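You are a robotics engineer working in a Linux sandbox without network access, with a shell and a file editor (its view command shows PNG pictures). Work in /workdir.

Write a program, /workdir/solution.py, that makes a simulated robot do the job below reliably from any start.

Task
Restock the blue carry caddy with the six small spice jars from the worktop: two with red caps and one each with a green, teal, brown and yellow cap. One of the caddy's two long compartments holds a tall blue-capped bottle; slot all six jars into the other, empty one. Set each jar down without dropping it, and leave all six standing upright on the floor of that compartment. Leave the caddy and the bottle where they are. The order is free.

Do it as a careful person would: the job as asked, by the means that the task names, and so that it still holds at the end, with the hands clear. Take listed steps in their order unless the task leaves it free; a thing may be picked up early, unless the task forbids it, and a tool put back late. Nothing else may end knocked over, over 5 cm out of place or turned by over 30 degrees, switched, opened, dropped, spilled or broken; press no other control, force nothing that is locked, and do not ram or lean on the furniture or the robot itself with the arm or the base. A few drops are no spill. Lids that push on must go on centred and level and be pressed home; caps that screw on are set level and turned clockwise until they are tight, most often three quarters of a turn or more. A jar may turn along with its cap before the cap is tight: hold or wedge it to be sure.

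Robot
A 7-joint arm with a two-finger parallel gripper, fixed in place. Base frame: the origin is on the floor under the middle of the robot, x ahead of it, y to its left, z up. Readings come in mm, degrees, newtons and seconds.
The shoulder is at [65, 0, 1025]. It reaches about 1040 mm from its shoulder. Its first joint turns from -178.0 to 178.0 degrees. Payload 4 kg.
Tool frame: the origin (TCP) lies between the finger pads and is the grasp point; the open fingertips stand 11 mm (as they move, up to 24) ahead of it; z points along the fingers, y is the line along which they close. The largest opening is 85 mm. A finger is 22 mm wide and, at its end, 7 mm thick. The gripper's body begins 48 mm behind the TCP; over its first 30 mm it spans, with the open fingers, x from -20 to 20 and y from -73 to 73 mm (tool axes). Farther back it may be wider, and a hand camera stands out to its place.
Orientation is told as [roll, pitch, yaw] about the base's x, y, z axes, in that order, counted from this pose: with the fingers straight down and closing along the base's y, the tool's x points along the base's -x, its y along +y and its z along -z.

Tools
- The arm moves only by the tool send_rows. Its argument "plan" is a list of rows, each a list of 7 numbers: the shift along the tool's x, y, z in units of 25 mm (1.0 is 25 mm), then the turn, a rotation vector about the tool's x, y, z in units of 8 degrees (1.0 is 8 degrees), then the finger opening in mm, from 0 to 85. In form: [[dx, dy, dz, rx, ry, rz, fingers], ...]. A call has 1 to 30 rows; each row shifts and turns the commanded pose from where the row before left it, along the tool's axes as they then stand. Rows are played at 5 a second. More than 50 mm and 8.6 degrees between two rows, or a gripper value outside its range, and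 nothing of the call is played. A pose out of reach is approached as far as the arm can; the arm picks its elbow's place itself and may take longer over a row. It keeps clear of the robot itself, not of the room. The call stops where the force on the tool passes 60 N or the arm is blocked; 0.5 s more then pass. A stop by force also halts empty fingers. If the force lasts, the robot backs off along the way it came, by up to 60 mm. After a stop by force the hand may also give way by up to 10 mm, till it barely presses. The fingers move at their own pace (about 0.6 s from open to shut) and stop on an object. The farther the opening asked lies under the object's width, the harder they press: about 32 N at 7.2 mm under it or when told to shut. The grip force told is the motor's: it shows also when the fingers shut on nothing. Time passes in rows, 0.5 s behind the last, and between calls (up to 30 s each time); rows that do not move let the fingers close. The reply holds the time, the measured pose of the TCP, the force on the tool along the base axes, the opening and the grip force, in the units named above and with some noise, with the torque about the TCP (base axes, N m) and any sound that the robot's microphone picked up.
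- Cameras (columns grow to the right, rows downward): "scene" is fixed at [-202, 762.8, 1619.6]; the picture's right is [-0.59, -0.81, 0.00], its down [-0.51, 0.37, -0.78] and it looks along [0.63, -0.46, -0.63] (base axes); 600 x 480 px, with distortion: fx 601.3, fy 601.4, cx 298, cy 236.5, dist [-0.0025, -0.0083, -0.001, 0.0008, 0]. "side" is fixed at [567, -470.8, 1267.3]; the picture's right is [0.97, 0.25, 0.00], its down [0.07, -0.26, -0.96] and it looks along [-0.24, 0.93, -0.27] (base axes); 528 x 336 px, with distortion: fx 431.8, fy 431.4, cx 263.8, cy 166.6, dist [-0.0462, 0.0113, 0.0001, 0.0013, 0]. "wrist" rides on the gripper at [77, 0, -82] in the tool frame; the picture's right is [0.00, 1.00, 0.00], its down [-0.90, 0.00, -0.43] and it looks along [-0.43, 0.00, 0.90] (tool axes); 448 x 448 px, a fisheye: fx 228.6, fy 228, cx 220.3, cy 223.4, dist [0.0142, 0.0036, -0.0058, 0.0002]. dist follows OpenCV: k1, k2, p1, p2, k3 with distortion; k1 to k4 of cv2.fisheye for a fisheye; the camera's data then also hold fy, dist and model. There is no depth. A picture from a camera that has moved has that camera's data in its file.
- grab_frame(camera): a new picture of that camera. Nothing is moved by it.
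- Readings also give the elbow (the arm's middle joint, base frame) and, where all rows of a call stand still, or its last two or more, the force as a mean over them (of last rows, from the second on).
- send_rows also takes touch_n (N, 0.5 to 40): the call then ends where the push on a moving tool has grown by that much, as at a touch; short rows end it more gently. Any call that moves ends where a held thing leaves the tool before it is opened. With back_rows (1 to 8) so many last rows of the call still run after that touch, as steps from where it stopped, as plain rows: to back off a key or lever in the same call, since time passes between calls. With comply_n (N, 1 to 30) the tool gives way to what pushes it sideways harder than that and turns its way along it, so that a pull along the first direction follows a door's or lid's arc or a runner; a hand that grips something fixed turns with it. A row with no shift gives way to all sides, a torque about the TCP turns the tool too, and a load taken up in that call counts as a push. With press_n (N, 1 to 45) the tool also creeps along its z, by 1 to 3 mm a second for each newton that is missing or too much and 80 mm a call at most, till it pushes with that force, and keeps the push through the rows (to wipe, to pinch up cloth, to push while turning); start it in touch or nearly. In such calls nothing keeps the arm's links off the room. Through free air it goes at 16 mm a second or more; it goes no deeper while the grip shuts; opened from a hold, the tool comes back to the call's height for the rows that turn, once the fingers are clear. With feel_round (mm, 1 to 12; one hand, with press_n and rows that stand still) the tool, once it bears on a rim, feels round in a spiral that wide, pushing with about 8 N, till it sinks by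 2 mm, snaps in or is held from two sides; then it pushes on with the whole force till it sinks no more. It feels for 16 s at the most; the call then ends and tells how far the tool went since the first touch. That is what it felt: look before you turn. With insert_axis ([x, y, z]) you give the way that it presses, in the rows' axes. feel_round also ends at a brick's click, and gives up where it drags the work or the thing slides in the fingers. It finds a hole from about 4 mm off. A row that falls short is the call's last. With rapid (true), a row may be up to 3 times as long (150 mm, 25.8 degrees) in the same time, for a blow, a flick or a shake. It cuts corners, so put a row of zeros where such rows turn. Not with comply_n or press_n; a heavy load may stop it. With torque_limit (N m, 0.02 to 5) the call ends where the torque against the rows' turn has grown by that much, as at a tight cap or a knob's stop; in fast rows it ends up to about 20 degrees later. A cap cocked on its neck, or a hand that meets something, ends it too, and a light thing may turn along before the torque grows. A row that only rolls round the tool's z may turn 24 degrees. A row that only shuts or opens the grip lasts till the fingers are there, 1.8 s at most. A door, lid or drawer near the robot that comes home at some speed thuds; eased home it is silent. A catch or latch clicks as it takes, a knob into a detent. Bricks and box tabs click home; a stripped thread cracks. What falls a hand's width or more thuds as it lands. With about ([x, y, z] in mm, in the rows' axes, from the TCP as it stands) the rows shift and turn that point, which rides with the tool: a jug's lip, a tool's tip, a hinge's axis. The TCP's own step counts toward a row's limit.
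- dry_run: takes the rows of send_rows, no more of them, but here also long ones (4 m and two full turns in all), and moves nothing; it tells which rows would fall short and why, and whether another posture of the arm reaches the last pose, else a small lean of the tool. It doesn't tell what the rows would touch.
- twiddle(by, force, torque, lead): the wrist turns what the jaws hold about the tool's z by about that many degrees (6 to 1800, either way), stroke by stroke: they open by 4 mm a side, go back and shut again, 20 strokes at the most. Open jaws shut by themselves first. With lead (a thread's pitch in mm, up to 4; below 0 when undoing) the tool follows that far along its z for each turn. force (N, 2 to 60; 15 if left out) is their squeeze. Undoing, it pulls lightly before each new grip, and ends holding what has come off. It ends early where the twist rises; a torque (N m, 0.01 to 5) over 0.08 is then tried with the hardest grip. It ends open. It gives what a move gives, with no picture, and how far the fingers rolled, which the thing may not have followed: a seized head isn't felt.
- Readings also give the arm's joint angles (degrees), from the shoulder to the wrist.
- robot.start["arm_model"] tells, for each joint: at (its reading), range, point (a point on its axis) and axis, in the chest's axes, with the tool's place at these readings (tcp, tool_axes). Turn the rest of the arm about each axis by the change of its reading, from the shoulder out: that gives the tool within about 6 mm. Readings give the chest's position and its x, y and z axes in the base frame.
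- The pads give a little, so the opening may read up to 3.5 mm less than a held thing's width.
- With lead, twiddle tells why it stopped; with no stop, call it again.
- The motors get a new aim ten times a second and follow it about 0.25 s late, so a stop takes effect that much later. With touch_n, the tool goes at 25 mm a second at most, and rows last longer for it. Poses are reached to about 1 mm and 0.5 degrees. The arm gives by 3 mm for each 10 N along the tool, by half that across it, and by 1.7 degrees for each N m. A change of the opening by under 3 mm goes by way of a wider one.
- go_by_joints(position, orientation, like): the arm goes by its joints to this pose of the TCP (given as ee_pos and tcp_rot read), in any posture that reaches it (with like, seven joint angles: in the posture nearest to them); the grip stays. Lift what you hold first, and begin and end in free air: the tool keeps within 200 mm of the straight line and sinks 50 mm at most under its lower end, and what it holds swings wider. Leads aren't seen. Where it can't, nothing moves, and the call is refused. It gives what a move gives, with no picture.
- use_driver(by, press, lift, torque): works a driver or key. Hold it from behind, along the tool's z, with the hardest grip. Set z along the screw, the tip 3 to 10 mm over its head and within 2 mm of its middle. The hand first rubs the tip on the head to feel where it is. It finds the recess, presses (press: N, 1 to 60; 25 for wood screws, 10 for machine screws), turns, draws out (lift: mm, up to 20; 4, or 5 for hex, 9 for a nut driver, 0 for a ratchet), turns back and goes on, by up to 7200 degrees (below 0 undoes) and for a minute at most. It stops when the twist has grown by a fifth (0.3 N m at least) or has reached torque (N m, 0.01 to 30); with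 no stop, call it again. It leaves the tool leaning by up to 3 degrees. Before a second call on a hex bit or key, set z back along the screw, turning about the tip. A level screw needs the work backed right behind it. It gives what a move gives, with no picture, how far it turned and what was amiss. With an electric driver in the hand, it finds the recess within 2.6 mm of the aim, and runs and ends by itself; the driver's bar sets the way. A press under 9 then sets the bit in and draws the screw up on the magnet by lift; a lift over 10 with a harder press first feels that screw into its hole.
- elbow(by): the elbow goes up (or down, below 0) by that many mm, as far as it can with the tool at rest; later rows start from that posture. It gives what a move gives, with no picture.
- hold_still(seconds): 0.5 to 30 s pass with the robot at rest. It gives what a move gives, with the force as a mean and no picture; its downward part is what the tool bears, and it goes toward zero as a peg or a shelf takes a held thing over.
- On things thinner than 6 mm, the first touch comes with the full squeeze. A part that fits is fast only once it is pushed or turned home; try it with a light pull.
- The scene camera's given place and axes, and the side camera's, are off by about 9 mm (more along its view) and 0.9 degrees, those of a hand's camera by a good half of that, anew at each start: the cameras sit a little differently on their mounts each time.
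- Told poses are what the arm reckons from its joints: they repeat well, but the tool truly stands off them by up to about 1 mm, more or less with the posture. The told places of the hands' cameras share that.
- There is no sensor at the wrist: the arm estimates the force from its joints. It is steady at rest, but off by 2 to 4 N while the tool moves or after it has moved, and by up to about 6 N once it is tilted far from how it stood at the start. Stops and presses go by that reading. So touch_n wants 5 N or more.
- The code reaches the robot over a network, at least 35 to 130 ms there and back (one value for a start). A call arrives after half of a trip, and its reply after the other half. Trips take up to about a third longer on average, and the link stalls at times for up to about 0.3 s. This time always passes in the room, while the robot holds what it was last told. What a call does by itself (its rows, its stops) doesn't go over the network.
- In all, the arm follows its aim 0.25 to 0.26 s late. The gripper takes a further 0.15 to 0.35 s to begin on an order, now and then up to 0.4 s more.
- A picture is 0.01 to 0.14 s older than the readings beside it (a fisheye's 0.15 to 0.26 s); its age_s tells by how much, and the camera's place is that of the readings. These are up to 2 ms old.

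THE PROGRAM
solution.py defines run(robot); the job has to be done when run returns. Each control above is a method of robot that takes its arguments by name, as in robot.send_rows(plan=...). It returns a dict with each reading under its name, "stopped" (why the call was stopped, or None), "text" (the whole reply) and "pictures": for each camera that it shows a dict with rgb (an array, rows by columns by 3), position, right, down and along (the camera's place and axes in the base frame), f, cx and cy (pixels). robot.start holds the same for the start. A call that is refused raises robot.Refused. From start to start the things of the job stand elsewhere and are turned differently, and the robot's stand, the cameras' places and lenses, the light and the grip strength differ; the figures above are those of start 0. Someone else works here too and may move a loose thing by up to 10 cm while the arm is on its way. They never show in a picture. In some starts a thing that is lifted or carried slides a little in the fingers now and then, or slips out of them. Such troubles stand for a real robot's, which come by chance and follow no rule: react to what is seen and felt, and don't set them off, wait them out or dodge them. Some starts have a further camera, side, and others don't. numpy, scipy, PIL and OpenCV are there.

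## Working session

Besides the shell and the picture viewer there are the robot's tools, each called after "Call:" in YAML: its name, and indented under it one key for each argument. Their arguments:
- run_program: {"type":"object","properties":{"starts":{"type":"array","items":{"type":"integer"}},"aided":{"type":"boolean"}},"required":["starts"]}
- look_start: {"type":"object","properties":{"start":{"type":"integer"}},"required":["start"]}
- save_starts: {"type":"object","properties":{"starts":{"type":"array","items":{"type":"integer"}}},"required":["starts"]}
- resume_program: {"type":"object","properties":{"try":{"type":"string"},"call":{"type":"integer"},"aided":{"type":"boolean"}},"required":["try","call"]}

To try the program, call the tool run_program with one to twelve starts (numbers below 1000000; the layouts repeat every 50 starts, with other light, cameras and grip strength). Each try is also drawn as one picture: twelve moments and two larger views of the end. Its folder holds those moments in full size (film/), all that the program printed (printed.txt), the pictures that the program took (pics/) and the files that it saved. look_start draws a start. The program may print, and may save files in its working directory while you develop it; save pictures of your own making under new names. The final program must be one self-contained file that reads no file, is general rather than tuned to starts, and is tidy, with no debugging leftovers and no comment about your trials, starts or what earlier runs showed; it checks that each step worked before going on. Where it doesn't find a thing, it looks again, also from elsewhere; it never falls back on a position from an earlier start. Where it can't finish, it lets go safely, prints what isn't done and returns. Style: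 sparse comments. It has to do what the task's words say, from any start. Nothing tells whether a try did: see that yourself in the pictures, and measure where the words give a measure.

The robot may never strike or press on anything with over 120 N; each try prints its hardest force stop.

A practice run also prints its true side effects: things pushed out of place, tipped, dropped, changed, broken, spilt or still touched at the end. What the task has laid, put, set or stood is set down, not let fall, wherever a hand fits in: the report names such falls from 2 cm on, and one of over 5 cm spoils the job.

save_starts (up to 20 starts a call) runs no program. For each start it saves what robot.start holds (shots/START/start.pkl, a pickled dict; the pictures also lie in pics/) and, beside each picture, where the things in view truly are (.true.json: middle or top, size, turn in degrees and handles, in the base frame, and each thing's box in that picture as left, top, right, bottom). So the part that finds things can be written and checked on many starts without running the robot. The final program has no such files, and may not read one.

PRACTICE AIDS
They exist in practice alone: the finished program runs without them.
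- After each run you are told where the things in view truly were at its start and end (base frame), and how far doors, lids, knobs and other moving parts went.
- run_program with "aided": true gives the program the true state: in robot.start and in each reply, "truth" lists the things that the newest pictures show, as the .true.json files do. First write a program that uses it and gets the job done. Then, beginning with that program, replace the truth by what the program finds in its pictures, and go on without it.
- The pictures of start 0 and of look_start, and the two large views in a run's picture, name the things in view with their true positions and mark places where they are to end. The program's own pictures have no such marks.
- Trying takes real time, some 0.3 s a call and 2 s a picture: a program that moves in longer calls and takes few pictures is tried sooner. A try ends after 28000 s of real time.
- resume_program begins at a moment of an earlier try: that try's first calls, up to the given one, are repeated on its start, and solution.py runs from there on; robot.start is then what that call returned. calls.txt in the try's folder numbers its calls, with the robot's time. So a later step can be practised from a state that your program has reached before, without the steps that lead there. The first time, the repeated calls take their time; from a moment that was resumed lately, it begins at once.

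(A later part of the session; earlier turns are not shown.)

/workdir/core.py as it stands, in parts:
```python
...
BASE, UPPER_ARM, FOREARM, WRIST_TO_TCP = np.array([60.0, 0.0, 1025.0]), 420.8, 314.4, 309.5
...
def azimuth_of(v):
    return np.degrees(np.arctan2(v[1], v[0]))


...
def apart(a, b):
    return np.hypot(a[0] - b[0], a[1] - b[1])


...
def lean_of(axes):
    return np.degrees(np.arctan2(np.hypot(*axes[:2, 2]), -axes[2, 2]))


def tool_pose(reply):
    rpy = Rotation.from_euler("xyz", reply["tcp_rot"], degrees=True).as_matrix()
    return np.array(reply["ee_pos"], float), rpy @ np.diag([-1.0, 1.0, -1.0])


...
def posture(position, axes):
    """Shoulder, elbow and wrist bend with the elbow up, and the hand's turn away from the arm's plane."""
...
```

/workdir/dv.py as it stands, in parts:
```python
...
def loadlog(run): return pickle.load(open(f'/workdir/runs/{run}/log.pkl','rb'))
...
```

```bash
cd /workdir; cat src/a_head.py src/d_arm.py src/e_job.py
```

```text
"""Stand six spice jars in the empty compartment of the carry caddy.

Lengths are in mm and angles in degrees, in the robot's base frame unless noted.
"""
from dataclasses import dataclass, field
from functools import lru_cache

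import cv2
import numpy as np
from scipy.ndimage import map_coordinates
from scipy.optimize import least_squares
from scipy.spatial.transform import Rotation

UP = np.array([0.0, 0.0, 1.0])
USUAL_WORKTOP = 910.0  # only seeds the measurement of the real height

CAPS = {"red": 2, "green": 1, "teal": 1, "brown": 1, "yellow": 1}
# hue, hue tolerance, least chroma
COLOURS = {"red": (0, 11, 30), "brown": (22, 11, 12), "yellow": (50, 16, 40),
           "green": (132, 30, 12), "teal": (-174, 18, 18), "blue": (-138, 17, 10)}
JAR_H, JAR_R, CAP_H, CAP_R = 103.0, 21.5, 18.0, 19.5

# Caddy frame: u along the divider, v towards the empty compartment, z up from the worktop.
RIM = (180.0, 130.0, 30.0)  # half length, half width, corner radius
FLOOR = (160.0, 110.0, 18.0)
RIM_H, FLOOR_H, HANDLE_H, BOTTLE_H, DIVIDER = 115.0, 4.0, 211.0, 240.0, 6.0
SLOTS = [(121, 48), (60, 54), (-1, 38), (-88, 38), (-51, 77), (-126, 76)]

BASE, UPPER_ARM, FOREARM, WRIST_TO_TCP = np.array([60.0, 0.0, 1025.0]), 420.8, 314.4, 309.5
REACH = 900.0
GRIP_DEPTH, TIP_DEPTH = 10.0, 22.8  # the gripped point and the gripping fingertips, ahead of the TCP
CAP_GRIP = 26.5  # fingertips end this far under a jar's top, where they can't catch on the cap's lower edge
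BODY_GRIP = 36.0  # a fallen jar is gripped this far from its top
WIDE, RELEASE = 58.0, 47.0


def unit(v):
    return v / np.linalg.norm(v, axis=-1, keepdims=True)


def turn(vector):
    return Rotation.from_rotvec(np.radians(vector)).as_matrix()


def heading(azimuth):
    return np.array([np.cos(np.radians(azimuth)), np.sin(np.radians(azimuth)), 0.0])


def azimuth_of(v):
    return np.degrees(np.arctan2(v[1], v[0]))


def wrap(angle):
    return (angle + 180) % 360 - 180


def apart(a, b):
    return np.hypot(a[0] - b[0], a[1] - b[1])


def hand_axes(azimuth, lean):
    """Fingers leaning from straight down towards `azimuth`, with the camera uppermost."""
    c, s = np.cos(np.radians(lean)), np.sin(np.radians(lean))
    return turn(azimuth * UP) @ np.array([[c, 0, s], [0, -1, 0], [s, 0, -c]])


def lean_of(axes):
    return np.degrees(np.arctan2(np.hypot(*axes[:2, 2]), -axes[2, 2]))


def tool_pose(reply):
    rpy = Rotation.from_euler("xyz", reply["tcp_rot"], degrees=True).as_matrix()
    return np.array(reply["ee_pos"], float), rpy @ np.diag([-1.0, 1.0, -1.0])


def slab(outline, half_width, step):
    """Points on a y-z outline drawn out along x."""
    corners = np.array(outline, float)
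    edge = np.vstack([np.linspace(a, b, int(np.linalg.norm(b - a) / step) + 1, endpoint=False)
                      for a, b in zip(corners, np.roll(corners, -1, 0))])
    return np.array([[x, y, z] for y, z in edge for x in (-half_width, 0, half_width)])


@lru_cache(maxsize=None)
def hand_parts(opening):
    """Surface points of the hand's convex parts in the tool frame; the first seven show in its camera."""
    y = opening / 2
    swing = np.arcsin((y - 5.6) / 57.5)
    z = 57.5 * np.cos(swing) - 44
    ky, kz = 30.6 + 31.8 * np.cos(0.57 - swing), -83.5 + 31.8 * np.sin(0.57 - swing)
    finger = [slab([(y, z + 11), (y + 7.5, z + 11), (y + 8, z - 27), (y, z - 27)], 11, 4),
              slab([(y + 2, z - 27), (y + 10, z - 25), (y + 28, z - 34), (y + 32, z - 40),
                    (ky + 6, kz), (ky, kz - 6), (ky - 6, kz), (y + 18, z - 42)], 13.5, 8),
              slab([(y + 2, z - 33), (y + 8, z - 27), (y + 14, z - 33), (20, -80), (7, -75)], 19.5, 8)]
    palm = slab([(-20, -62), (20, -62), (40, -85), (38, -105), (-38, -105), (-40, -85)], 16, 10)
    boxes = [slab([(-w, near), (w, near), (w, far), (-w, far)], half, 14) + [x, 0, 0]
             for x, half, w, near, far in ((-42, 13, 22, -83, -124), (81, 16, 15, -82, -115),
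                                           (57, 23, 48, -135, -162))]
    wrist = np.array([r * heading(a) - d * UP for a in range(0, 360, 18)
                      for d, r in ((100, 38), (125, 38), (150, 39), (190, 40), (240, 42), (290, 48), (340, 48))])
    return finger + [part * [1, -1, 1] for part in finger] + [palm] + boxes + [wrist]


# ---------------------------------------------------------------- moving

class Trouble(Exception):
    """A step did not work out."""


class FellShort(Trouble):
    """The arm could not follow a path."""


class Arm:
    def __init__(self, robot):
        self.robot, self.reply = robot, robot.start
        self.opening = 85.0
        self.mount = np.zeros(6)

    @property
    def pose(self):
        return tool_pose(self.reply)

    @property
    def holding(self):
        return self.opening == 0 and 2 * CAP_R - 4 < self.reply["opening"] < 2 * JAR_R + 3

    def call(self, control, **arguments):
        try:
            return getattr(self.robot, control)(**arguments)
        except self.robot.Refused as refusal:
            raise Trouble(f"{control} was refused: {refusal}") from None

    def rows(self, poses, step, ease):
        poses = [self.pose] + list(poses)
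        points = np.array([p for p, _ in poses])
        turns = [Rotation.from_matrix(a.T @ b).as_rotvec(degrees=True) for (_, a), (_, b) in zip(poses, poses[1:])]
        lengths = np.maximum(np.linalg.norm(np.diff(points, axis=0), axis=1) / step,
                             np.linalg.norm(turns, axis=1) / 7.5) + 1e-6
        marks = np.r_[0, np.cumsum(lengths)]
        count = int(marks[-1]) + (4 if ease else 1)
        speed = np.minimum(np.minimum(np.arange(count) + 1, count - np.arange(count)), 3 if ease else 1)
        position, axes = poses[0]
        rows = []
        for mark in np.cumsum(speed) / speed.sum() * marks[-1]:
            i = min(np.searchsorted(marks, mark) - 1, len(turns) - 1)
            t = (mark - marks[i]) / lengths[i]
            next_position, next_axes = points[i] + t * (points[i + 1] - points[i]), poses[i][1] @ turn(t * turns[i])
            rotation = Rotation.from_matrix(axes.T @ next_axes).as_rotvec(degrees=True)
            rows.append([*((next_position - position) @ axes / 25).tolist(), *(rotation / 8).tolist(), self.opening])
            position, axes = next_position, next_axes
        return rows

    def play(self, rows, **options):
        for i in range(0, len(rows), 30):
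            self.reply = self.call("send_rows", plan=rows[i:i + 30], **options)
            if self.reply["stopped"] or "out of reach" in self.reply["text"]:
                return False
        return True

    def still(self, count):
        return [[0.0] * 6 + [self.opening]] * count

    def near(self, pose, distance=5.0, angle=2.0):
        position, axes = self.pose
        return (np.linalg.norm(position - pose[0]) < distance
                and np.degrees(Rotation.from_matrix(axes.T @ pose[1]).magnitude()) < angle)

    def follow(self, poses, step=36.0):
        """Go through the poses and come to rest."""
        self.play(self.rows(poses, step, True) + self.still(2))
        if self.reply["stopped"]:
            raise Trouble(self.reply["stopped"])
        if not self.near(poses[-1]):
            raise FellShort("the arm fell short")

    def feel(self, pose, step, force):
        """Go straight to the pose; False if something is touched on the way."""
        return self.play(self.rows([pose], step, False), touch_n=force)

    def rise(self, height):
        position, axes = self.pose
        if position[2] < height:
            self.play(self.rows([(np.r_[position[:2], height], axes)], 25.0, True))

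    def fingers(self, opening):
        self.opening = float(opening)
        self.play(self.still(1))

    def by_joints(self, pose):
        """Reach a pose high in free air with the elbow up and the joints unwound."""
        shoulder, elbow, bend, twist = posture(*pose)
        like = [azimuth_of(wrist_of(*pose)), shoulder, 0, elbow, 0, bend, twist]
        rpy = Rotation.from_matrix(pose[1] @ np.diag([-1.0, 1.0, -1.0])).as_euler("xyz", degrees=True)
        self.reply = self.call("go_by_joints", position=pose[0].tolist(), orientation=rpy.tolist(),
                               like=[float(a) for a in like])
        self.play(self.still(1))

    def look(self):
        picture = self.call("grab_frame", camera="wrist")["pictures"]["wrist"]
        return View(picture, self.mount, self.reply)


# ---------------------------------------------------------------- the job

ROUNDS = 12  # surveys before the job is given up
# azimuth off the jars' middle, hand twist, lean, radius
LOOKOUTS = [(8, 55, 20, 460), (8, 80, 20, 540), (-8, -55, 20, 460), (-8, -80, 20, 540), (0, 0, 0, 430),
            (25, 0, 20, 560), (-10, 0, 25, 580), (-35, 0, 10, 480), (-70, 0, 10, 480)]


class Job:
    def __init__(self, robot):
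        self.arm = Arm(robot)
        self.worktop = USUAL_WORKTOP
        self.caddy = None
        self.loose, self.placed = [], []
        self.load = None  # the held jar, in the tool frame
        self.middle = None  # azimuth of the loose jars
        self.vacated = []  # where jars were taken from the worktop

    def others(self, jar=None):
        return [j for j in self.loose + self.placed if j is not jar]

    def spot_of(self, point):
        return tuple(self.caddy.local(point)[:2])

    def in_caddy(self, jar):
        return outside(self.caddy.local(jar.top), RIM) < 0

    def stowed(self, jar):
        return jar.standing and room_at(self.spot_of(jar.top), []) > -5

    # getting about

    def lookout(self, azimuth, twist=0, lean=10, radius=480, height=300):
        position = BASE * [1, 1, 0] + radius * heading(azimuth) + (self.worktop + height) * UP
        return position, hand_axes(azimuth + twist, lean)

    def over(self, point, twist=0):
        radius = np.clip(apart(point, BASE) - 20, 530, 610)
        return self.lookout(azimuth_of(point - BASE), twist, 25 + abs(twist) / 6, radius, 335)

    def beside(self, point, twist):
        radius = np.clip(apart(point, BASE), 420, 620)
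        return self.lookout(azimuth_of(point - BASE), twist, 10, radius, 285)

    def room(self, pose):
        position, axes = pose
        points = hand_points(RELEASE if self.load else WIDE)
        if self.load:
            points = np.vstack([points, self.load.top - JAR_H * self.load.axis + JAR_R * ring(self.load.axis, 12)])
        return gap_around(position + points @ axes.T, self.caddy, self.others())

    def route(self, pose):
        """The swing to a pose above the things, arching over whatever is in the way."""
        path = swing(self.arm.pose, pose)
        if self.caddy is None:
            return path
        lifts = [min(1, (i + 1) / 2, (len(path) - 1 - i) / 2) * UP for i in range(len(path))]
        routes = [[(p + arch * lift, a) for (p, a), lift in zip(path, lifts)] for arch in (0, 25, 50, 80, 120)]
        gaps = [min(AMPLE, *map(self.room, route[:-1])) for route in routes]
        if max(gaps) < 0:
            raise FellShort("there is no free way")
        return routes[int(np.argmax(gaps))]

    def travel(self, pose):
        speed = 30.0 if self.load else 42.0
        try:
            self.arm.follow(self.route(pose), speed)
        except FellShort:
            self.unwind()
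            self.arm.follow(self.route(pose), speed)

    def unwind(self):
        """Go up, and then by the joints into an easy posture."""
        position, axes = self.arm.pose
        self.arm.rise(self.worktop + (350 if self.load else 300))
        lean = min(lean_of(axes), 45) if self.load else 15
        azimuth = np.clip(azimuth_of(position - BASE), 30, 60)
        self.arm.by_joints(self.lookout(azimuth, 0, lean, 440 + 4 * lean, 350 if self.load else 320))

    def view_from(self, pose):
        self.travel(pose)
        return self.arm.look()

    # finding things

    def find_caddy(self):
        """The caddy, and the views taken for it."""
        guess, views = self.caddy, []
        if guess is None:
            guess = rough_caddy([View(self.arm.robot.start["pictures"]["scene"])], self.worktop)
            self.unwind()
            views.append(self.arm.look())
            for azimuth in (0, 70, -45, -90):
                guess = rough_caddy(views, self.worktop) or guess
                if guess:
                    break
                views.append(self.view_from(self.lookout(azimuth, height=330)))
            else:
                raise Trouble("the caddy was not found")
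        above = []
        for twist in (-35, 35, 0, -70, 70):
            above.append(self.view_from(self.over(guess.origin, twist)))
            guess = rough_caddy(above + views * (len(above) < 2), self.worktop) or guess
            if len(above) > 1:
                caddy = fit(above, guess, LEVEL, UP, (12, 6, 3))
                if caddy.support > 0.2:
                    return self.turned_like_known(caddy) if self.caddy else face_empty_side(caddy, above), views + above
        raise Trouble("the caddy was not found")

    def turned_like_known(self, caddy):
        return Caddy(caddy.origin, caddy.axes * np.sign((caddy.axes * self.caddy.axes).sum(1))[:, None], caddy.support)

    def find_jars(self, views, caddy, fewest):
        """Look from ever more places, `fewest` at least, until all jars are found beyond doubt."""
        def sight(view):
            return standing_jars(view, self.worktop + JAR_H, view.eye, 450)

        def look(pose):
            views.append(self.view_from(pose))
            sightings.extend(sight(views[-1]))

        sightings = [jar for view in views for jar in sight(view)]
        if self.middle is None:
            clear = [jar.top for jar in sightings if jar.support > 0.85 and apart(jar.top, BASE) < REACH]
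            self.middle = azimuth_of(np.mean(clear + [caddy.world([0, 350, 0])], 0) - BASE)
        poses = [self.over(caddy.origin)] * bool(self.placed)
        poses += [self.lookout(self.middle + off, twist, lean, radius, 290) for off, twist, lean, radius in LOOKOUTS]
        for count, pose in enumerate(poses, 1):
            look(pose)
            sure = likeliest(agreed(views, sightings), 0.28)
            missing = missing_colours(sure)
            if count >= fewest and not missing:
                return sure

        leads = [(jar.support - 0.65, jar) for jar in sightings if jar.colour in missing]
        leads += lying_jars(views, self.worktop, set(missing))
        visited = list(sure)
        for _, lead in sorted(leads, key=lambda pair: -pair[0]):
            if (len(visited) < len(sure) + len(missing) + 2 and apart(lead.top, BASE) < REACH
                    and all(apart(lead.top, jar.top) > 35 for jar in visited)):
                visited.append(lead)
                look(self.beside(lead.top, -60))
                look(self.beside(lead.top, 60))
        return likeliest([*agreed(views, sightings), *lying_jars(views, self.worktop, set(missing))], 0.23)

    def survey(self):
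        """Find the caddy and the jars afresh; the first time, calibrate the hand camera on them."""
        first = self.caddy is None
        caddy, views = self.find_caddy()
        if not first:
            self.caddy = caddy
        jars = self.find_jars(views, caddy, 4 if first else 1)
        if first:
            jars, self.caddy = calibrate(views, self.arm.mount, jars, caddy)
            self.worktop = self.caddy.origin[2]
        jars = [fit(views, jar.moved(FLOOR_H * UP), LEVEL) if self.in_caddy(jar) else jar for jar in jars]
        self.placed = [jar for jar in jars if self.stowed(jar)]
        self.loose = [jar for jar in jars if not self.stowed(jar)]

    def track(self, view, jar):
        """Update a jar's place from a view; False if it does not show there or nearby."""
        found = fit([view], jar, LEVEL, () if jar.standing else UP, (6, 3, 2) if jar.standing else (12, 6, 3, 2))
        if not confirmed(view, found):
            nearby = standing_jars(view, jar.top[2], jar.top, 140, [jar.colour]) if jar.standing else []
            nearby = [j for j in nearby if j.support > 0.75 and confirmed(view, j)
                      and all(apart(j.top, other.top) > 30 for other in self.others(jar))]
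            if not nearby:
                return False
            found = max(nearby, key=lambda j: j.support)
        jar.top, jar.axis = found.top, found.axis
        return True

    def caddy_moved(self, view):
        """Check the caddy's place in a view, and follow it with its jars if it has changed."""
        seen = fit([view], self.caddy, LEVEL, UP)
        if seen.support < 0.5:
            guess = rough_caddy([view], self.worktop) or seen
            seen = self.turned_like_known(fit([view], guess, LEVEL, UP, (24, 12, 6, 3, 2)))
        corners = np.array([[-150, 60, 0], [150, 60, 0]])
        shift = np.linalg.norm(seen.world(corners) - self.caddy.world(corners), axis=1).max()
        if shift < 6 or seen.support < max(0.5, support(view, self.caddy)[0] + 0.25) or support(view, seen)[1] < 40:
            return False
        for jar in self.placed:
            jar.top = seen.world(self.caddy.local(jar.top))
        self.caddy = seen
        return True

    def load_slid(self, view):
        """Check that the jar is still held, and follow it if it has slid in the fingers."""
        if not self.arm.holding:
            raise Trouble(f"the {self.load.colour} jar has slipped out")
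        position, axes = self.arm.pose
        view = View(view.picture, view.mount)
        jar = Jar(self.load.colour, position + axes @ self.load.top, axes @ self.load.axis)
        seen = held_cap(view, jar, axes[:, 1])
        if seen is None or np.linalg.norm((seen.top - jar.top) @ axes * [1, 0, 1]) < 4.5:
            return False
        self.load.top = (seen.top - position) @ axes * [1, 0, 1]
        return True

    # handling jars

    def take(self, jar, grip):
        """Home in on a jar, grip it at the pose `grip()` and lift it; False if it has moved, to plan anew."""
        arm, planned = self.arm, jar.top
        position, axes = grip()
        arm.opening = WIDE
        view = self.view_from((position + CARRY * UP, axes))
        if not self.track(view, jar):
            view = self.view_from(self.beside(jar.top, 60))
            if not self.track(view, jar):
                raise Trouble(f"the {jar.colour} jar is not in sight")
            self.travel((position + CARRY * UP, axes))
        for other in self.others(jar):
            if apart(other.top, jar.top) < 220 and support(view, other)[1] > 36:
                self.track(view, other)
        position, axes = grip()
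        if apart(planned, jar.top) > 15 or clearance(position, axes, WIDE, self.caddy, self.others(jar)) < 1:
            return False

        if jar.standing:
            arm.follow([(position + 45 * UP, axes)])
        elif not arm.feel((position + 45 * UP, axes), 5.0, 9.0):
            raise Trouble("the hand met something")
        view, planned = arm.look(), jar.top
        if not (self.track(view, jar) or jar.fill(view) > 0.6) or apart(planned, jar.top) > 10:
            raise Trouble(f"the {jar.colour} jar has moved")
        position, axes = grip()
        arm.play(arm.rows([(position + 35 * UP, axes)], 10.0, False))
        if not arm.feel((position, axes), 5.0, 9.0) and not arm.near((position, axes), 3):
            raise Trouble("the fingers met something")
        arm.fingers(0)
        if not arm.holding:
            arm.fingers(WIDE)
            raise Trouble(f"the grip missed the {jar.colour} jar")
        position, axes = arm.pose
        self.load = Jar(jar.colour, (jar.top - position) @ axes * [1, 0, 1], jar.axis @ axes)
        self.loose.remove(jar)
        if jar.standing and not self.in_caddy(jar):
            self.vacated.append(jar.top)
        arm.follow([(position + CARRY * UP, axes)], 25.0)
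        return True

    def carrying(self, top, axes):
        """The pose that holds the jar at carrying height over its place."""
        return top * [1, 1, 0] + (self.worktop + CARRY + JAR_H) * UP - axes @ self.load.top, axes

    def release(self, jar):
        """Open and rise. If the jar has slid, the loosened fingers first sink past the cap's lower edge."""
        arm = self.arm
        position, axes = arm.pose
        slid = position[2] - grip_pose(jar.top, 0, lean_of(axes))[0][2]
        on_cap = arm.reply["opening"] < 2 * CAP_R + 2
        if on_cap and slid > 1.5:
            arm.fingers(2 * JAR_R)
            arm.feel((position - (slid + 1) * UP, axes), 2.5, 6.0)
        arm.fingers(RELEASE if on_cap else RELEASE + 5)
        arm.rise(position[2] + CARRY - FLOOR_H)

    def set_down(self, top, axes):
        """Lower the jar until it bears on the ground under `top`, let go and rise; returns the jar."""
        arm = self.arm
        arm.feel((top - axes @ self.load.top + 30 * UP, axes), 5.0, 9.0)
        last = np.inf
        for _ in range(3):
            touched = not arm.feel((top - axes @ self.load.top - 22 * UP, axes), 2.5, 6.0)
            height = arm.pose[0][2]
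            if not arm.holding or height > (top - axes @ self.load.top)[2] + 4:
                self.load_slid(arm.look())
            allowed = 20 if abs(height - last) < 1.5 else 6  # an early touch that repeats: the jar has slid
            if touched and height < (top - axes @ self.load.top)[2] + allowed:
                jar, self.load = Jar(self.load.colour, top), None
                self.release(jar)
                return jar
            last = height
            arm.rise(height + 8)
        raise Trouble(f"the {self.load.colour} jar did not come to stand")

    def parking(self, lean, below, jars):
        """The best free place on the worktop for a jar held `below` its top: worth, place and azimuth."""
        options = [(-np.inf, None, None)]
        for top in self.vacated:
            if gap_around(np.array([top - 10 * UP, top - 80 * UP]), self.caddy, jars) > JAR_R + 15:
                grips = best_grips(top - (below - under_top(lean)) * UP, RELEASE, self.caddy, jars, [lean])
                options += [(worth, top, azimuth) for worth, azimuth in grips.values()]
        return max(options, key=lambda option: option[0])

    def park(self):
        """Stand the held jar on the worktop."""
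        lean = np.degrees(np.arctan2(self.load.axis[0], -self.load.axis[2]))
        _, top, azimuth = self.parking(lean, (self.load.top - GRIP_DEPTH * UP) @ self.load.axis, self.others())
        if top is None:
            raise Trouble("there is no place to stand the jar")
        axes = hand_axes(azimuth, lean)
        self.vacated = [place for place in self.vacated if place is not top]
        self.travel(self.carrying(top, axes))
        self.loose.append(self.set_down(top, axes))

    def stand_up(self, jar):
        """Stand a fallen jar on the worktop; False if it can't be gripped."""
        others = self.others(jar)
        worth, lean = max((min(grip_worth(*lying_grip_pose(jar, lean), WIDE, self.caddy, others),
                               self.parking(lean, BODY_GRIP, others)[0]) - 0.02 * abs(lean), lean)
                          for lean in RIGHTING_LEANS)
        if not np.isfinite(worth):
            return False
        if self.take(jar, lambda: lying_grip_pose(jar, lean)):
            self.park()
        return True

    def choose(self):
        """The next jar with its hand azimuth and lean, and its place in the caddy; None if there is none."""
        jars = [jar for jar in self.loose if jar.standing]
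        picks = [best_grips(jar.top, WIDE, self.caddy, self.others(jar)) for jar in jars]
        blocked = [self.spot_of(point) for jar in self.loose for point in footprint(jar)]
        best = None
        for spot in spots_to_try([self.spot_of(jar.top) for jar in self.placed], blocked) if any(picks) else ():
            puts = best_grips(self.caddy.world([*spot, FLOOR_H + JAR_H]), RELEASE, self.caddy, self.others())
            for jar, pick in zip(jars, picks):
                for lean in pick.keys() & puts.keys():
                    worth = min(pick[lean][0], puts[lean][0])
                    score = worth + 0.1 * puts[lean][0] + 0.005 * apart(jar.top, BASE) - 0.01 * lean
                    if best is None or score > best[0]:
                        best = score, worth, jar, pick[lean][1], lean, spot
            if best and best[1] > 4:
                break
        return best and best[2:]

    def put(self, spot, lean):
        """Carry the jar to its place in the caddy, looking before the rim and again over the place."""
        arm, checked = self.arm, False
        for _ in range(5):
            top = self.caddy.world([*spot, FLOOR_H + JAR_H])
            grips = best_grips(top, RELEASE, self.caddy, self.others(), [lean])
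            if not grips:
                raise Trouble("there is no room for the hand in the caddy")
            pose = self.carrying(top, hand_axes(grips[lean][1], lean))
            if checked:
                self.travel(pose)
            else:
                short = [step for step in self.route(pose) if outside(self.caddy.local(step[0]), RIM) > 40]
                if short:
                    self.travel(short[-1])
            view = arm.look()
            if not (self.load_slid(view) | self.caddy_moved(view)) and checked:
                jar = self.set_down(top, pose[1])
                self.placed.append(jar)
                if not (self.track(arm.look(), jar) and self.stowed(jar)):
                    raise Trouble(f"the {jar.colour} jar is not seen standing in its place")
                return
            checked = True
        raise Trouble("the jar or the caddy keeps moving")

    def step(self):
        """Deal with one jar; False if none can be dealt with."""
        if any(self.stand_up(jar) for jar in list(self.loose) if not jar.standing):
            return True
        choice = self.choose()
        if choice:
            jar, azimuth, lean, spot = choice
            if self.take(jar, lambda: grip_pose(jar.top, azimuth, lean)):
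                self.put(spot, lean)
        return bool(choice)

    def clear_hand(self):
        """Get the hand empty and above the things."""
        arm = self.arm
        if not arm.holding:
            self.load = None
        arm.rise(self.worktop + CARRY + JAR_H + 10)
        if self.load:
            self.park()
        arm.fingers(WIDE)

    def let_go(self):
        """Last resort: lower a jar that is still held until it touches, and open there."""
        arm = self.arm
        if arm.holding:
            position, axes = arm.pose
            if not arm.feel((np.r_[position[:2], self.worktop + JAR_R], axes), 2.5, 6.0):
                arm.fingers(RELEASE)
        arm.rise(self.worktop + 300)

    def work(self):
        idle = 0
        for _ in range(ROUNDS):
            try:
                if self.caddy:
                    self.clear_hand()
                self.survey()
                if not missing_colours(self.placed):
                    return True
                steps = 0
                while self.loose and steps < 20 and self.step():
                    steps += 1
                idle = 0 if steps else idle + 1
                if idle == 2:
                    break
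            except Trouble as trouble:
                print(f"{trouble}; looking again")
        return False


def run(robot):
    job = Job(robot)
    if job.work():
        print("All six jars stand in the caddy.")
        return
    try:
        job.let_go()
    except Trouble as trouble:
        print(trouble)
    missing = missing_colours(job.placed)
    print(f"Not done: the jars with these caps are not in the caddy: {', '.join(missing)}." if missing
          else "All six jars were set in the caddy, but the last look did not confirm it.")
```

```bash
cd /workdir; ls runs/ | tail -14; ls runs/022_start134; cat src/dev_tail.py; cat src/inject_tail.py; cat dv.py; tail -30 runs/022_start134/calls.txt
```

```text
021_start23
021_start4
021_start5
021_start868617
022_start102
022_start106
022_start113
022_start121
022_start127
022_start132
022_start134
022_start138
022_start139
022_start868617
calls.txt
film
film.png
log.pkl
pics
printed.txt
solution.py


_run = run


class _Rec:
    def __init__(self, robot):
        self.r, self.start, self.Refused, self.log = robot, robot.start, robot.Refused, [("start", {}, robot.start)]

    def __getattr__(self, name):
        def call(**kw):
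            out = getattr(self.r, name)(**kw)
            self.log.append((name, kw, out))
            if name != "grab_frame":
                odd = [l for l in out["text"].split("\n") if l.split(":")[0] not in out and not l.startswith("joints allow")]
                if odd:
                    with open("odd.txt", "a") as f:
                        print(len(self.log) - 1, name, out["ee_pos"], out["opening"], odd, file=f)
            return out
        return call


def run(robot):
    import pickle, traceback
    rec = _Rec(robot)
    try:
        _run(rec)
    except Exception:
        print("CRASH", traceback.format_exc())
    pickle.dump(rec.log, open("log.pkl", "wb"))


MODES = ["topple", "topple", "drop_lift", "drop_swing", "moved", "slide", "caddy"]
_take, _put, _survey, _step = Job.take, Job.put, Job.survey, Job.step
_state = {}


def _setup(job):
    if not _state:
        rng = np.random.default_rng(int(job.arm.robot.start["pictures"]["scene"]["rgb"].astype(np.int64).sum()))
        order = list(rng.permutation(MODES)[:3])
        _state.update(rng=rng, plan=dict(zip(sorted(rng.permutation(7)[:3]), order)), n=-1)
        print("INJECT", {int(k): str(v) for k, v in _state["plan"].items()})


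def _let_fall(arm, rows):
    rows = [list(r) for r in rows]
    for r in rows[-3:]:
        r[6] = 62.0
    arm.reply = arm.robot.send_rows(plan=rows[-30:])
    arm.reply = arm.robot.send_rows(plan=[[0.0] * 6 + [62.0]] * 5)
    arm.rise(1170)
    arm.reply = arm.robot.send_rows(plan=[[0.0] * 7])


def step(self):
    _setup(self)
    _state["n"] += 1
    _state["mode"] = _state["plan"].get(_state["n"])
    rng = _state["rng"]
    if _state["mode"] == "moved":
        for jar in self.loose:
            for _ in range(20):
                top = jar.top + rng.uniform(30, 100) * heading(rng.uniform(0, 360))
                if rng.random() < 0.5 and gap_around(np.array([top - 10 * UP]), self.caddy, self.others(jar)) > 45:
                    jar.top = top
                    break
    return _step(self)


def take(self, jar, grip):
    if _state["mode"] == "slide" and jar.standing:
        up = _state["rng"].uniform(5, 16)
        ok = _take(self, jar, lambda: (grip()[0] + up * UP, grip()[1]))
        if ok:
            self.load.top = self.load.top + up * self.load.axis
            print("  injected slide", round(up, 1))
        return ok
    return _take(self, jar, grip)


def put(self, spot, lean):
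    arm, rng, mode = self.arm, _state["rng"], _state["mode"]
    position, axes = arm.pose
    if mode == "topple":
        for _ in range(50):
            az = azimuth_of(position - BASE) + rng.uniform(-110, 110)
            tilt = rng.choice([-38, 38])
            a = hand_axes(az, lean + tilt)
            p = position * [1, 1, 0] + (self.worktop + 108) * UP
            if -30 < lean + tilt < 60 and strain(p, a) < 8 and strain(p + CARRY * UP, a) < 8 and self.room((p, a)) > 15:
                arm.follow(swing(arm.pose, (p + CARRY * UP, a)), 30.0)
                arm.feel((p, a), 5.0, 8.0)
                _let_fall(arm, arm.still(3))
                break
    elif mode == "drop_lift":
        _let_fall(arm, arm.still(3))
    elif mode == "drop_swing":
        top = self.caddy.world([*spot, FLOOR_H + JAR_H])
        pose = self.carrying(top, hand_axes(best_grips(top, RELEASE, self.caddy, self.others(), [lean])[lean][1], lean))
        _let_fall(arm, arm.rows(self.route(pose)[:int(rng.integers(3, 7))], 30.0, False))
    elif mode == "caddy":
        old = self.caddy
        self.caddy = old.moved(rng.uniform(20, 60) * heading(rng.uniform(0, 360)), rng.uniform(-8, 8) * UP)
        for jar in self.placed:
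            jar.top = self.caddy.world(old.local(jar.top))
    return _put(self, spot, lean)


def survey(self):
    _survey(self)
    print("  survey @", len(self.arm.robot.log), "placed", len(self.placed),
          [(j.colour, j.top.round().astype(int).tolist(), round(azimuth_of(j.axis))) for j in self.loose if not j.standing], len(self.loose))


Job.take, Job.put, Job.survey, Job.step = take, put, survey, step
from core import *
import pickle
def loadlog(run): return pickle.load(open(f'/workdir/runs/{run}/log.pkl','rb'))
def views(log,mount=None):
    out=[];last=log[0][2]
    for i,(n,kw,o) in enumerate(log):
        if n=='grab_frame':
            if kw['camera']=='wrist':
                v=View(o['pictures']['wrist'],mount,last);v.reply=last;v.i=i;v.truth=o.get('truth');out.append(v)
        else: last=o
    return out
def sheet(ims,cols,name='v/a.png'):
    ims=list(ims)
    while len(ims)%cols: ims.append(np.zeros_like(ims[0]))
    cv2.imwrite(name,np.vstack([np.hstack(ims[i:i+cols]) for i in range(0,len(ims),cols)]))
def img(v,s=1.,crop=None,label=True):
    im=v.picture['rgb'][:,:,::-1]
    if crop: im=im[crop[1]:crop[3],crop[0]:crop[2]]
    im=cv2.resize(im,None,fx=s,fy=s,interpolation=cv2.INTER_CUBIC if s>1 else cv2.INTER_AREA).copy()
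    if label: cv2.putText(im,str(v.i),(3,16),0,.6,(0,0,255),2)
    return im
def truemount(log):
    V=views(log,np.zeros(6))[:6];m=V[0].mount
    T={}
    for v in V:
        for x in v.truth or []:
            if 'centre' in x: T[(x['name'],*x['centre'])]=x
    S=[j for v in V for j in standing_jars(v,1013,v.eye,450)]
    js=likeliest(list(agreed(V,S)),0.17);c=fit(V[1:3],rough_caddy(V[1:3],910),LEVEL,UP,(12,6,3))
    js,c=calibrate(V,m,js,face_empty_side(c,V[1:3]))
    return m,js,c
392 784.5 s send_rows
393 784.6 s grab_frame
394 789.3 s send_rows
395 789.3 s grab_frame
396 792.0 s send_rows
397 792.1 s grab_frame
398 798.1 s send_rows
399 798.2 s grab_frame
400 800.9 s send_rows
401 801.0 s grab_frame
402 805.5 s send_rows
403 805.6 s grab_frame
404 808.7 s send_rows
405 808.8 s grab_frame
406 812.6 s send_rows
407 812.7 s grab_frame
408 816.1 s send_rows
409 816.1 s grab_frame
410 819.6 s send_rows
411 819.6 s grab_frame
412 827.1 s send_rows
413 827.1 s grab_frame
414 832.3 s send_rows
415 832.4 s grab_frame
416 834.6 s send_rows
417 835.6 s send_rows
418 838.5 s go_by_joints
419 839.2 s send_rows
420 841.4 s send_rows
421 842.6 s send_rows
```

```bash
cd /workdir; cat src/c_plan.py
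```

```text
# ---------------------------------------------------------------- planning

CARRY = 145.0  # height of a carried jar's foot over the worktop
LEANS = range(0, 50, 5)
RIGHTING_LEANS = (-60, -45, -35, 50, 60, 75)  # below zero the camera is lowermost
AMPLE = 10.0  # more clearance than this earns nothing


def wrist_of(position, axes):
    return position - WRIST_TO_TCP * axes[:, 2] - BASE


def posture(position, axes):
    """Shoulder, elbow and wrist bend with the elbow up, and the hand's turn away from the arm's plane."""
    wrist = wrist_of(position, axes)
    span = np.clip(np.linalg.norm(wrist), 120, UPPER_ARM + FOREARM)
    shoulder = (np.arctan2(np.hypot(*wrist[:2]), wrist[2])
                - np.arccos(min(1, (UPPER_ARM**2 + span**2 - FOREARM**2) / (2 * UPPER_ARM * span))))
    elbow = np.arccos(min(1, (span**2 - UPPER_ARM**2 - FOREARM**2) / (2 * UPPER_ARM * FOREARM)))
    forearm = heading(azimuth_of(wrist)) * np.sin(shoulder + elbow) + UP * np.cos(shoulder + elbow)
    twist = wrap(azimuth_of(axes[:, 1]) + 90 - azimuth_of(wrist))
    return *np.degrees([shoulder, elbow, np.arccos(forearm @ axes[:, 2])]), twist


def strain(position, axes):
    """Zero for a comfortable pose, infinite out of reach. Near upright the upper arm's joints swing wildly."""
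    shoulder, elbow, bend, twist = posture(position, axes)
    if not (20 < elbow < 138 and 15 < bend < 112 and abs(twist) < 135):
        return np.inf
    return max(0, 12 - shoulder) + 0.1 * max(0, 30 - elbow) + 0.02 * max(0, abs(twist) - 80)


def under_top(lean):
    """How far under a standing jar's top the gripped point lies."""
    return CAP_GRIP - (TIP_DEPTH - GRIP_DEPTH) / np.cos(np.radians(lean))


def grip_pose(top, azimuth, lean):
    axes = hand_axes(azimuth, lean)
    return top - under_top(lean) * UP - GRIP_DEPTH * axes[:, 2], axes


def lying_grip_pose(jar, lean):
    """The grip on a fallen jar that holds it upright once the hand leans by `lean`."""
    side = np.sign(lean)
    axes = hand_axes(azimuth_of(side * jar.axis), lean - 90 * side)
    return jar.top - BODY_GRIP * jar.axis - GRIP_DEPTH * axes[:, 2], axes


def beyond(sideways, above):
    """Signed distance to a solid, from the signed distances to its side and its top."""
    return np.hypot(np.maximum(sideways, 0), np.maximum(above, 0)) + np.minimum(np.maximum(sideways, above), 0)


def outside(points, size):
    return beyond(np.abs(points[..., 0]) - size[0] + size[2], np.abs(points[..., 1]) - size[1] + size[2]) - size[2]


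def caddy_gap(caddy, points):
    p = caddy.local(points)
    u, v, z = np.abs(p[:, 0]), p[:, 1], p[:, 2]
    inner = outside(p, FLOOR) - 14 * np.clip(z / RIM_H, 0, 1)
    wall = beyond(np.maximum(-inner, outside(p, RIM)), z - RIM_H - 1)
    divider = beyond(np.maximum(np.abs(v) - DIVIDER, u - RIM[0]),
                     np.maximum(z - HANDLE_H, 0.63 * (z - HANDLE_H) + 0.78 * (u - 102)))
    bottle = beyond(np.maximum(np.abs(v + 60) - 40, u - 150), z - BOTTLE_H)
    return min(wall.min(), divider.min(), bottle.min())


def jar_gap(jar, points):
    offsets = points - jar.top
    along = offsets @ jar.axis
    radial = np.linalg.norm(offsets - np.outer(along, jar.axis), axis=1)
    cap = beyond(radial - CAP_R, np.maximum(along, -along - JAR_H))
    return min(cap.min(), beyond(radial - JAR_R, np.maximum(along + 23, -along - JAR_H)).min())


@lru_cache(maxsize=None)
def hand_points(opening):
    return np.vstack(hand_parts(opening))


def gap_around(points, caddy, jars):
    low = points[points[:, 2] < caddy.origin[2] + JAR_H + 40]
    gaps = [jar_gap(jar, low) for jar in jars if len(low) and apart(jar.top, low.mean(0)) < 260]
    return min([caddy_gap(caddy, points)] + gaps)


def clearance(position, axes, opening, caddy, jars):
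    return gap_around(position + hand_points(opening) @ axes.T, caddy, jars)


def grip_worth(position, axes, opening, caddy, jars):
    """How well a grip and the lift straight up from it suit the hand and the arm; -inf if not at all."""
    cost = max(strain(position, axes), strain(position + CARRY * UP, axes))
    gap = clearance(position, axes, opening, caddy, jars) if cost < 25 else 0
    return min(gap, AMPLE) + 0.02 * min(gap, 30) - 0.4 * cost if gap > 2 else -np.inf


def best_grips(top, opening, caddy, jars, leans=LEANS):
    """For each lean that works, the worth and azimuth of the best way to hold a standing jar."""
    outward = azimuth_of(top - BASE)
    grips = {lean: max((grip_worth(*grip_pose(top, outward + off, lean), opening, caddy, jars) - 0.002 * abs(off),
                        outward + off) for off in np.arange(-120, 121, 7.5)) for lean in leans}
    return {lean: grip for lean, grip in grips.items() if np.isfinite(grip[0])}


def footprint(jar):
    """Centres of jar-wide discs that cover what a jar stands or lies on."""
    return [jar.top] if jar.standing else [jar.top - depth * jar.axis for depth in (10, 38, 66, 94)]


def room_at(spot, others):
    """Gap between a jar at `spot` (u, v) and the compartment's walls or the jars at `others`."""
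    gaps = [-outside(np.array(spot), FLOOR), spot[1] - DIVIDER] + [apart(spot, o) - JAR_R for o in others]
    return min(gaps) - JAR_R


def open_slots(taken):
    slots = list(SLOTS)
    for spot in taken:
        if slots:
            slots.remove(min(slots, key=lambda slot: apart(slot, spot)))
    return slots


def spots_to_try(placed, blocked):
    """Places for the next jar: the planned slots, then small shifts of them, then any gap."""
    slots, taken = open_slots(placed), placed + blocked
    for i, (u, v) in enumerate(slots):
        if room_at((u, v), taken) > 6:
            yield u, v
        shifted = [(u + du, v + dv) for du in range(-15, 16, 3) for dv in range(-15, 16, 3)]
        best = max(shifted, key=lambda s: min(room_at(s, taken + slots[i + 1:]), AMPLE) - 0.05 * apart(s, (u, v)))
        if room_at(best, taken) > 4:
            yield best
    grid = [(u, v) for u in range(-130, 131, 10) for v in range(35, 86, 10)]
    yield from sorted((s for s in grid if room_at(s, taken) > 3), key=lambda s: -room_at(s, taken))[:25]


def swing(start, end):
    """Poses from one to the other with the wrist going round the robot and the hand turning evenly."""
    (p0, a0), (p1, a1) = start, end
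    w0, w1 = wrist_of(p0, a0), wrist_of(p1, a1)
    round_by = wrap(azimuth_of(w1) - azimuth_of(w0))
    yaw = round_by + posture(p1, a1)[3] - posture(p0, a0)[3]
    rest = Rotation.from_matrix(a0.T @ turn(-yaw * UP) @ a1).as_rotvec(degrees=True)

    def pose(t):
        axes = turn(t * yaw * UP) @ a0 @ turn(t * rest)
        wrist = (heading(azimuth_of(w0) + t * round_by) * ((1 - t) * np.hypot(*w0[:2]) + t * np.hypot(*w1[:2]))
                 + UP * ((1 - t) * w0[2] + t * w1[2]))
        position = BASE + wrist + WRIST_TO_TCP * axes[:, 2]
        position[2] = (1 - t) * p0[2] + t * p1[2]
        return position, axes

    return [pose(t) for t in np.linspace(0, 1, 13)[1:]]
```

```bash
cd /workdir; cat > t30.py <<'E'
from dv import *
import sys
log=loadlog(sys.argv[1]); a,b=int(sys.argv[2]),int(sys.argv[3])
for i,(n,kw,o) in list(enumerate(log))[a:b]:
    if n in('grab_frame','start'): print(i,n); continue
    p,A=tool_pose(o)
    print(i,n,len(kw.get('plan',[])),np.round(p),'az',round(azimuth_of(p-BASE)),'r',round(apart(p,BASE)),'lean',round(lean_of(A)),np.round(posture(p,A)),np.round(o['joint angles']),o['stopped'])
E
python3 t30.py 022_start134 395 422
```

```text
395 grab_frame
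396 send_rows 9 [ 315.  475. 1198.] az 62 r 539 lean 20 [ 35.  33. 111.  91.] [ 46.  36. -15.  32. -11. 110.  79.] None
397 grab_frame
398 send_rows 26 [ 381.  330. 1200.] az 46 r 461 lean 20 [ 14.  66.  92. -67.] [ 71.  14.  19.  66.  13.  91. -61.] None
399 grab_frame
400 send_rows 9 [ 435.  387. 1199.] az 46 r 539 lean 20 [ 35.  32. 112. -91.] [ 65.  36.  24.  33.   7. 111. -77.] None
401 grab_frame
402 send_rows 18 [ 314.  348. 1200.] az 54 r 431 lean 0 [ 18.  57. 105.  -0.] [ 54.  18.   1.  57.  -0. 105.   0.] None
403 grab_frame
404 send_rows 11 [ 168.  549. 1200.] az 79 r 560 lean 20 [21. 56. 83. -0.] [75. 21. -6. 56.  3. 83. -2.] None
405 grab_frame
406 send_rows 14 [ 479.  402. 1199.] az 44 r 581 lean 25 [20. 60. 76.  0.] [48. 20.  7. 60. -4. 76.  3.] None
407 grab_frame
408 send_rows 12 [ 514.  154. 1201.] az 19 r 479 lean 10 [17. 59. 94. -0.] [29. 16. 15. 60. -5. 94.  4.] None
409 grab_frame
410 send_rows 12 [ 521. -134. 1199.] az -16 r 480 lean 10 [17. 59. 94.  0.] [  2.  17.  30.  60. -10.  95.   8.] None
411 grab_frame
412 send_rows 19 [ 450.  412. 1194.] az 47 r 567 lean 10 [ 39.  22. 114. -65.] [ 56.  39.  23.  23.  -7. 114. -56.] None
413 grab_frame
414 send_rows 22 [ 450.  411. 1195.] az 46 r 567 lean 10 [ 39.  24. 113.  65.] [ 41.  39.  -2.  24.  -9. 113.  60.] None
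415 grab_frame
416 send_rows 17 [ 372.  528. 1194.] az 59 r 613 lean 10 [ 48.   5. 117.  15.] [ 58.  48.   4.   5.  -7. 118.  14.] None
417 send_rows 4 [ 372.  528. 1196.] az 59 r 613 lean 10 [ 47.   5. 117.  15.] [ 58.  48.   4.   3.  -7. 119.  14.] None
418 go_by_joints 0 [ 315.  430. 1230.] az 59 r 500 lean 15 [17. 54. 94.  0.] [59. 17. -1. 54.  0. 94.  0.] None
419 send_rows 1 [ 315.  431. 1230.] az 59 r 500 lean 15 [17. 54. 94.  0.] [59. 17. -1. 54.  0. 94.  0.] None
420 send_rows 11 [ 217.  574. 1202.] az 75 r 595 lean 12 [ 44.  11. 117. -50.] [ 80.  44.   5.  11.   6. 117. -45.] None
421 send_rows 4 [ 217.  573. 1205.] az 75 r 594 lean 12 [ 45.   9. 118. -50.] [ 79.  45.   5.   9.   6. 118. -44.] None
```

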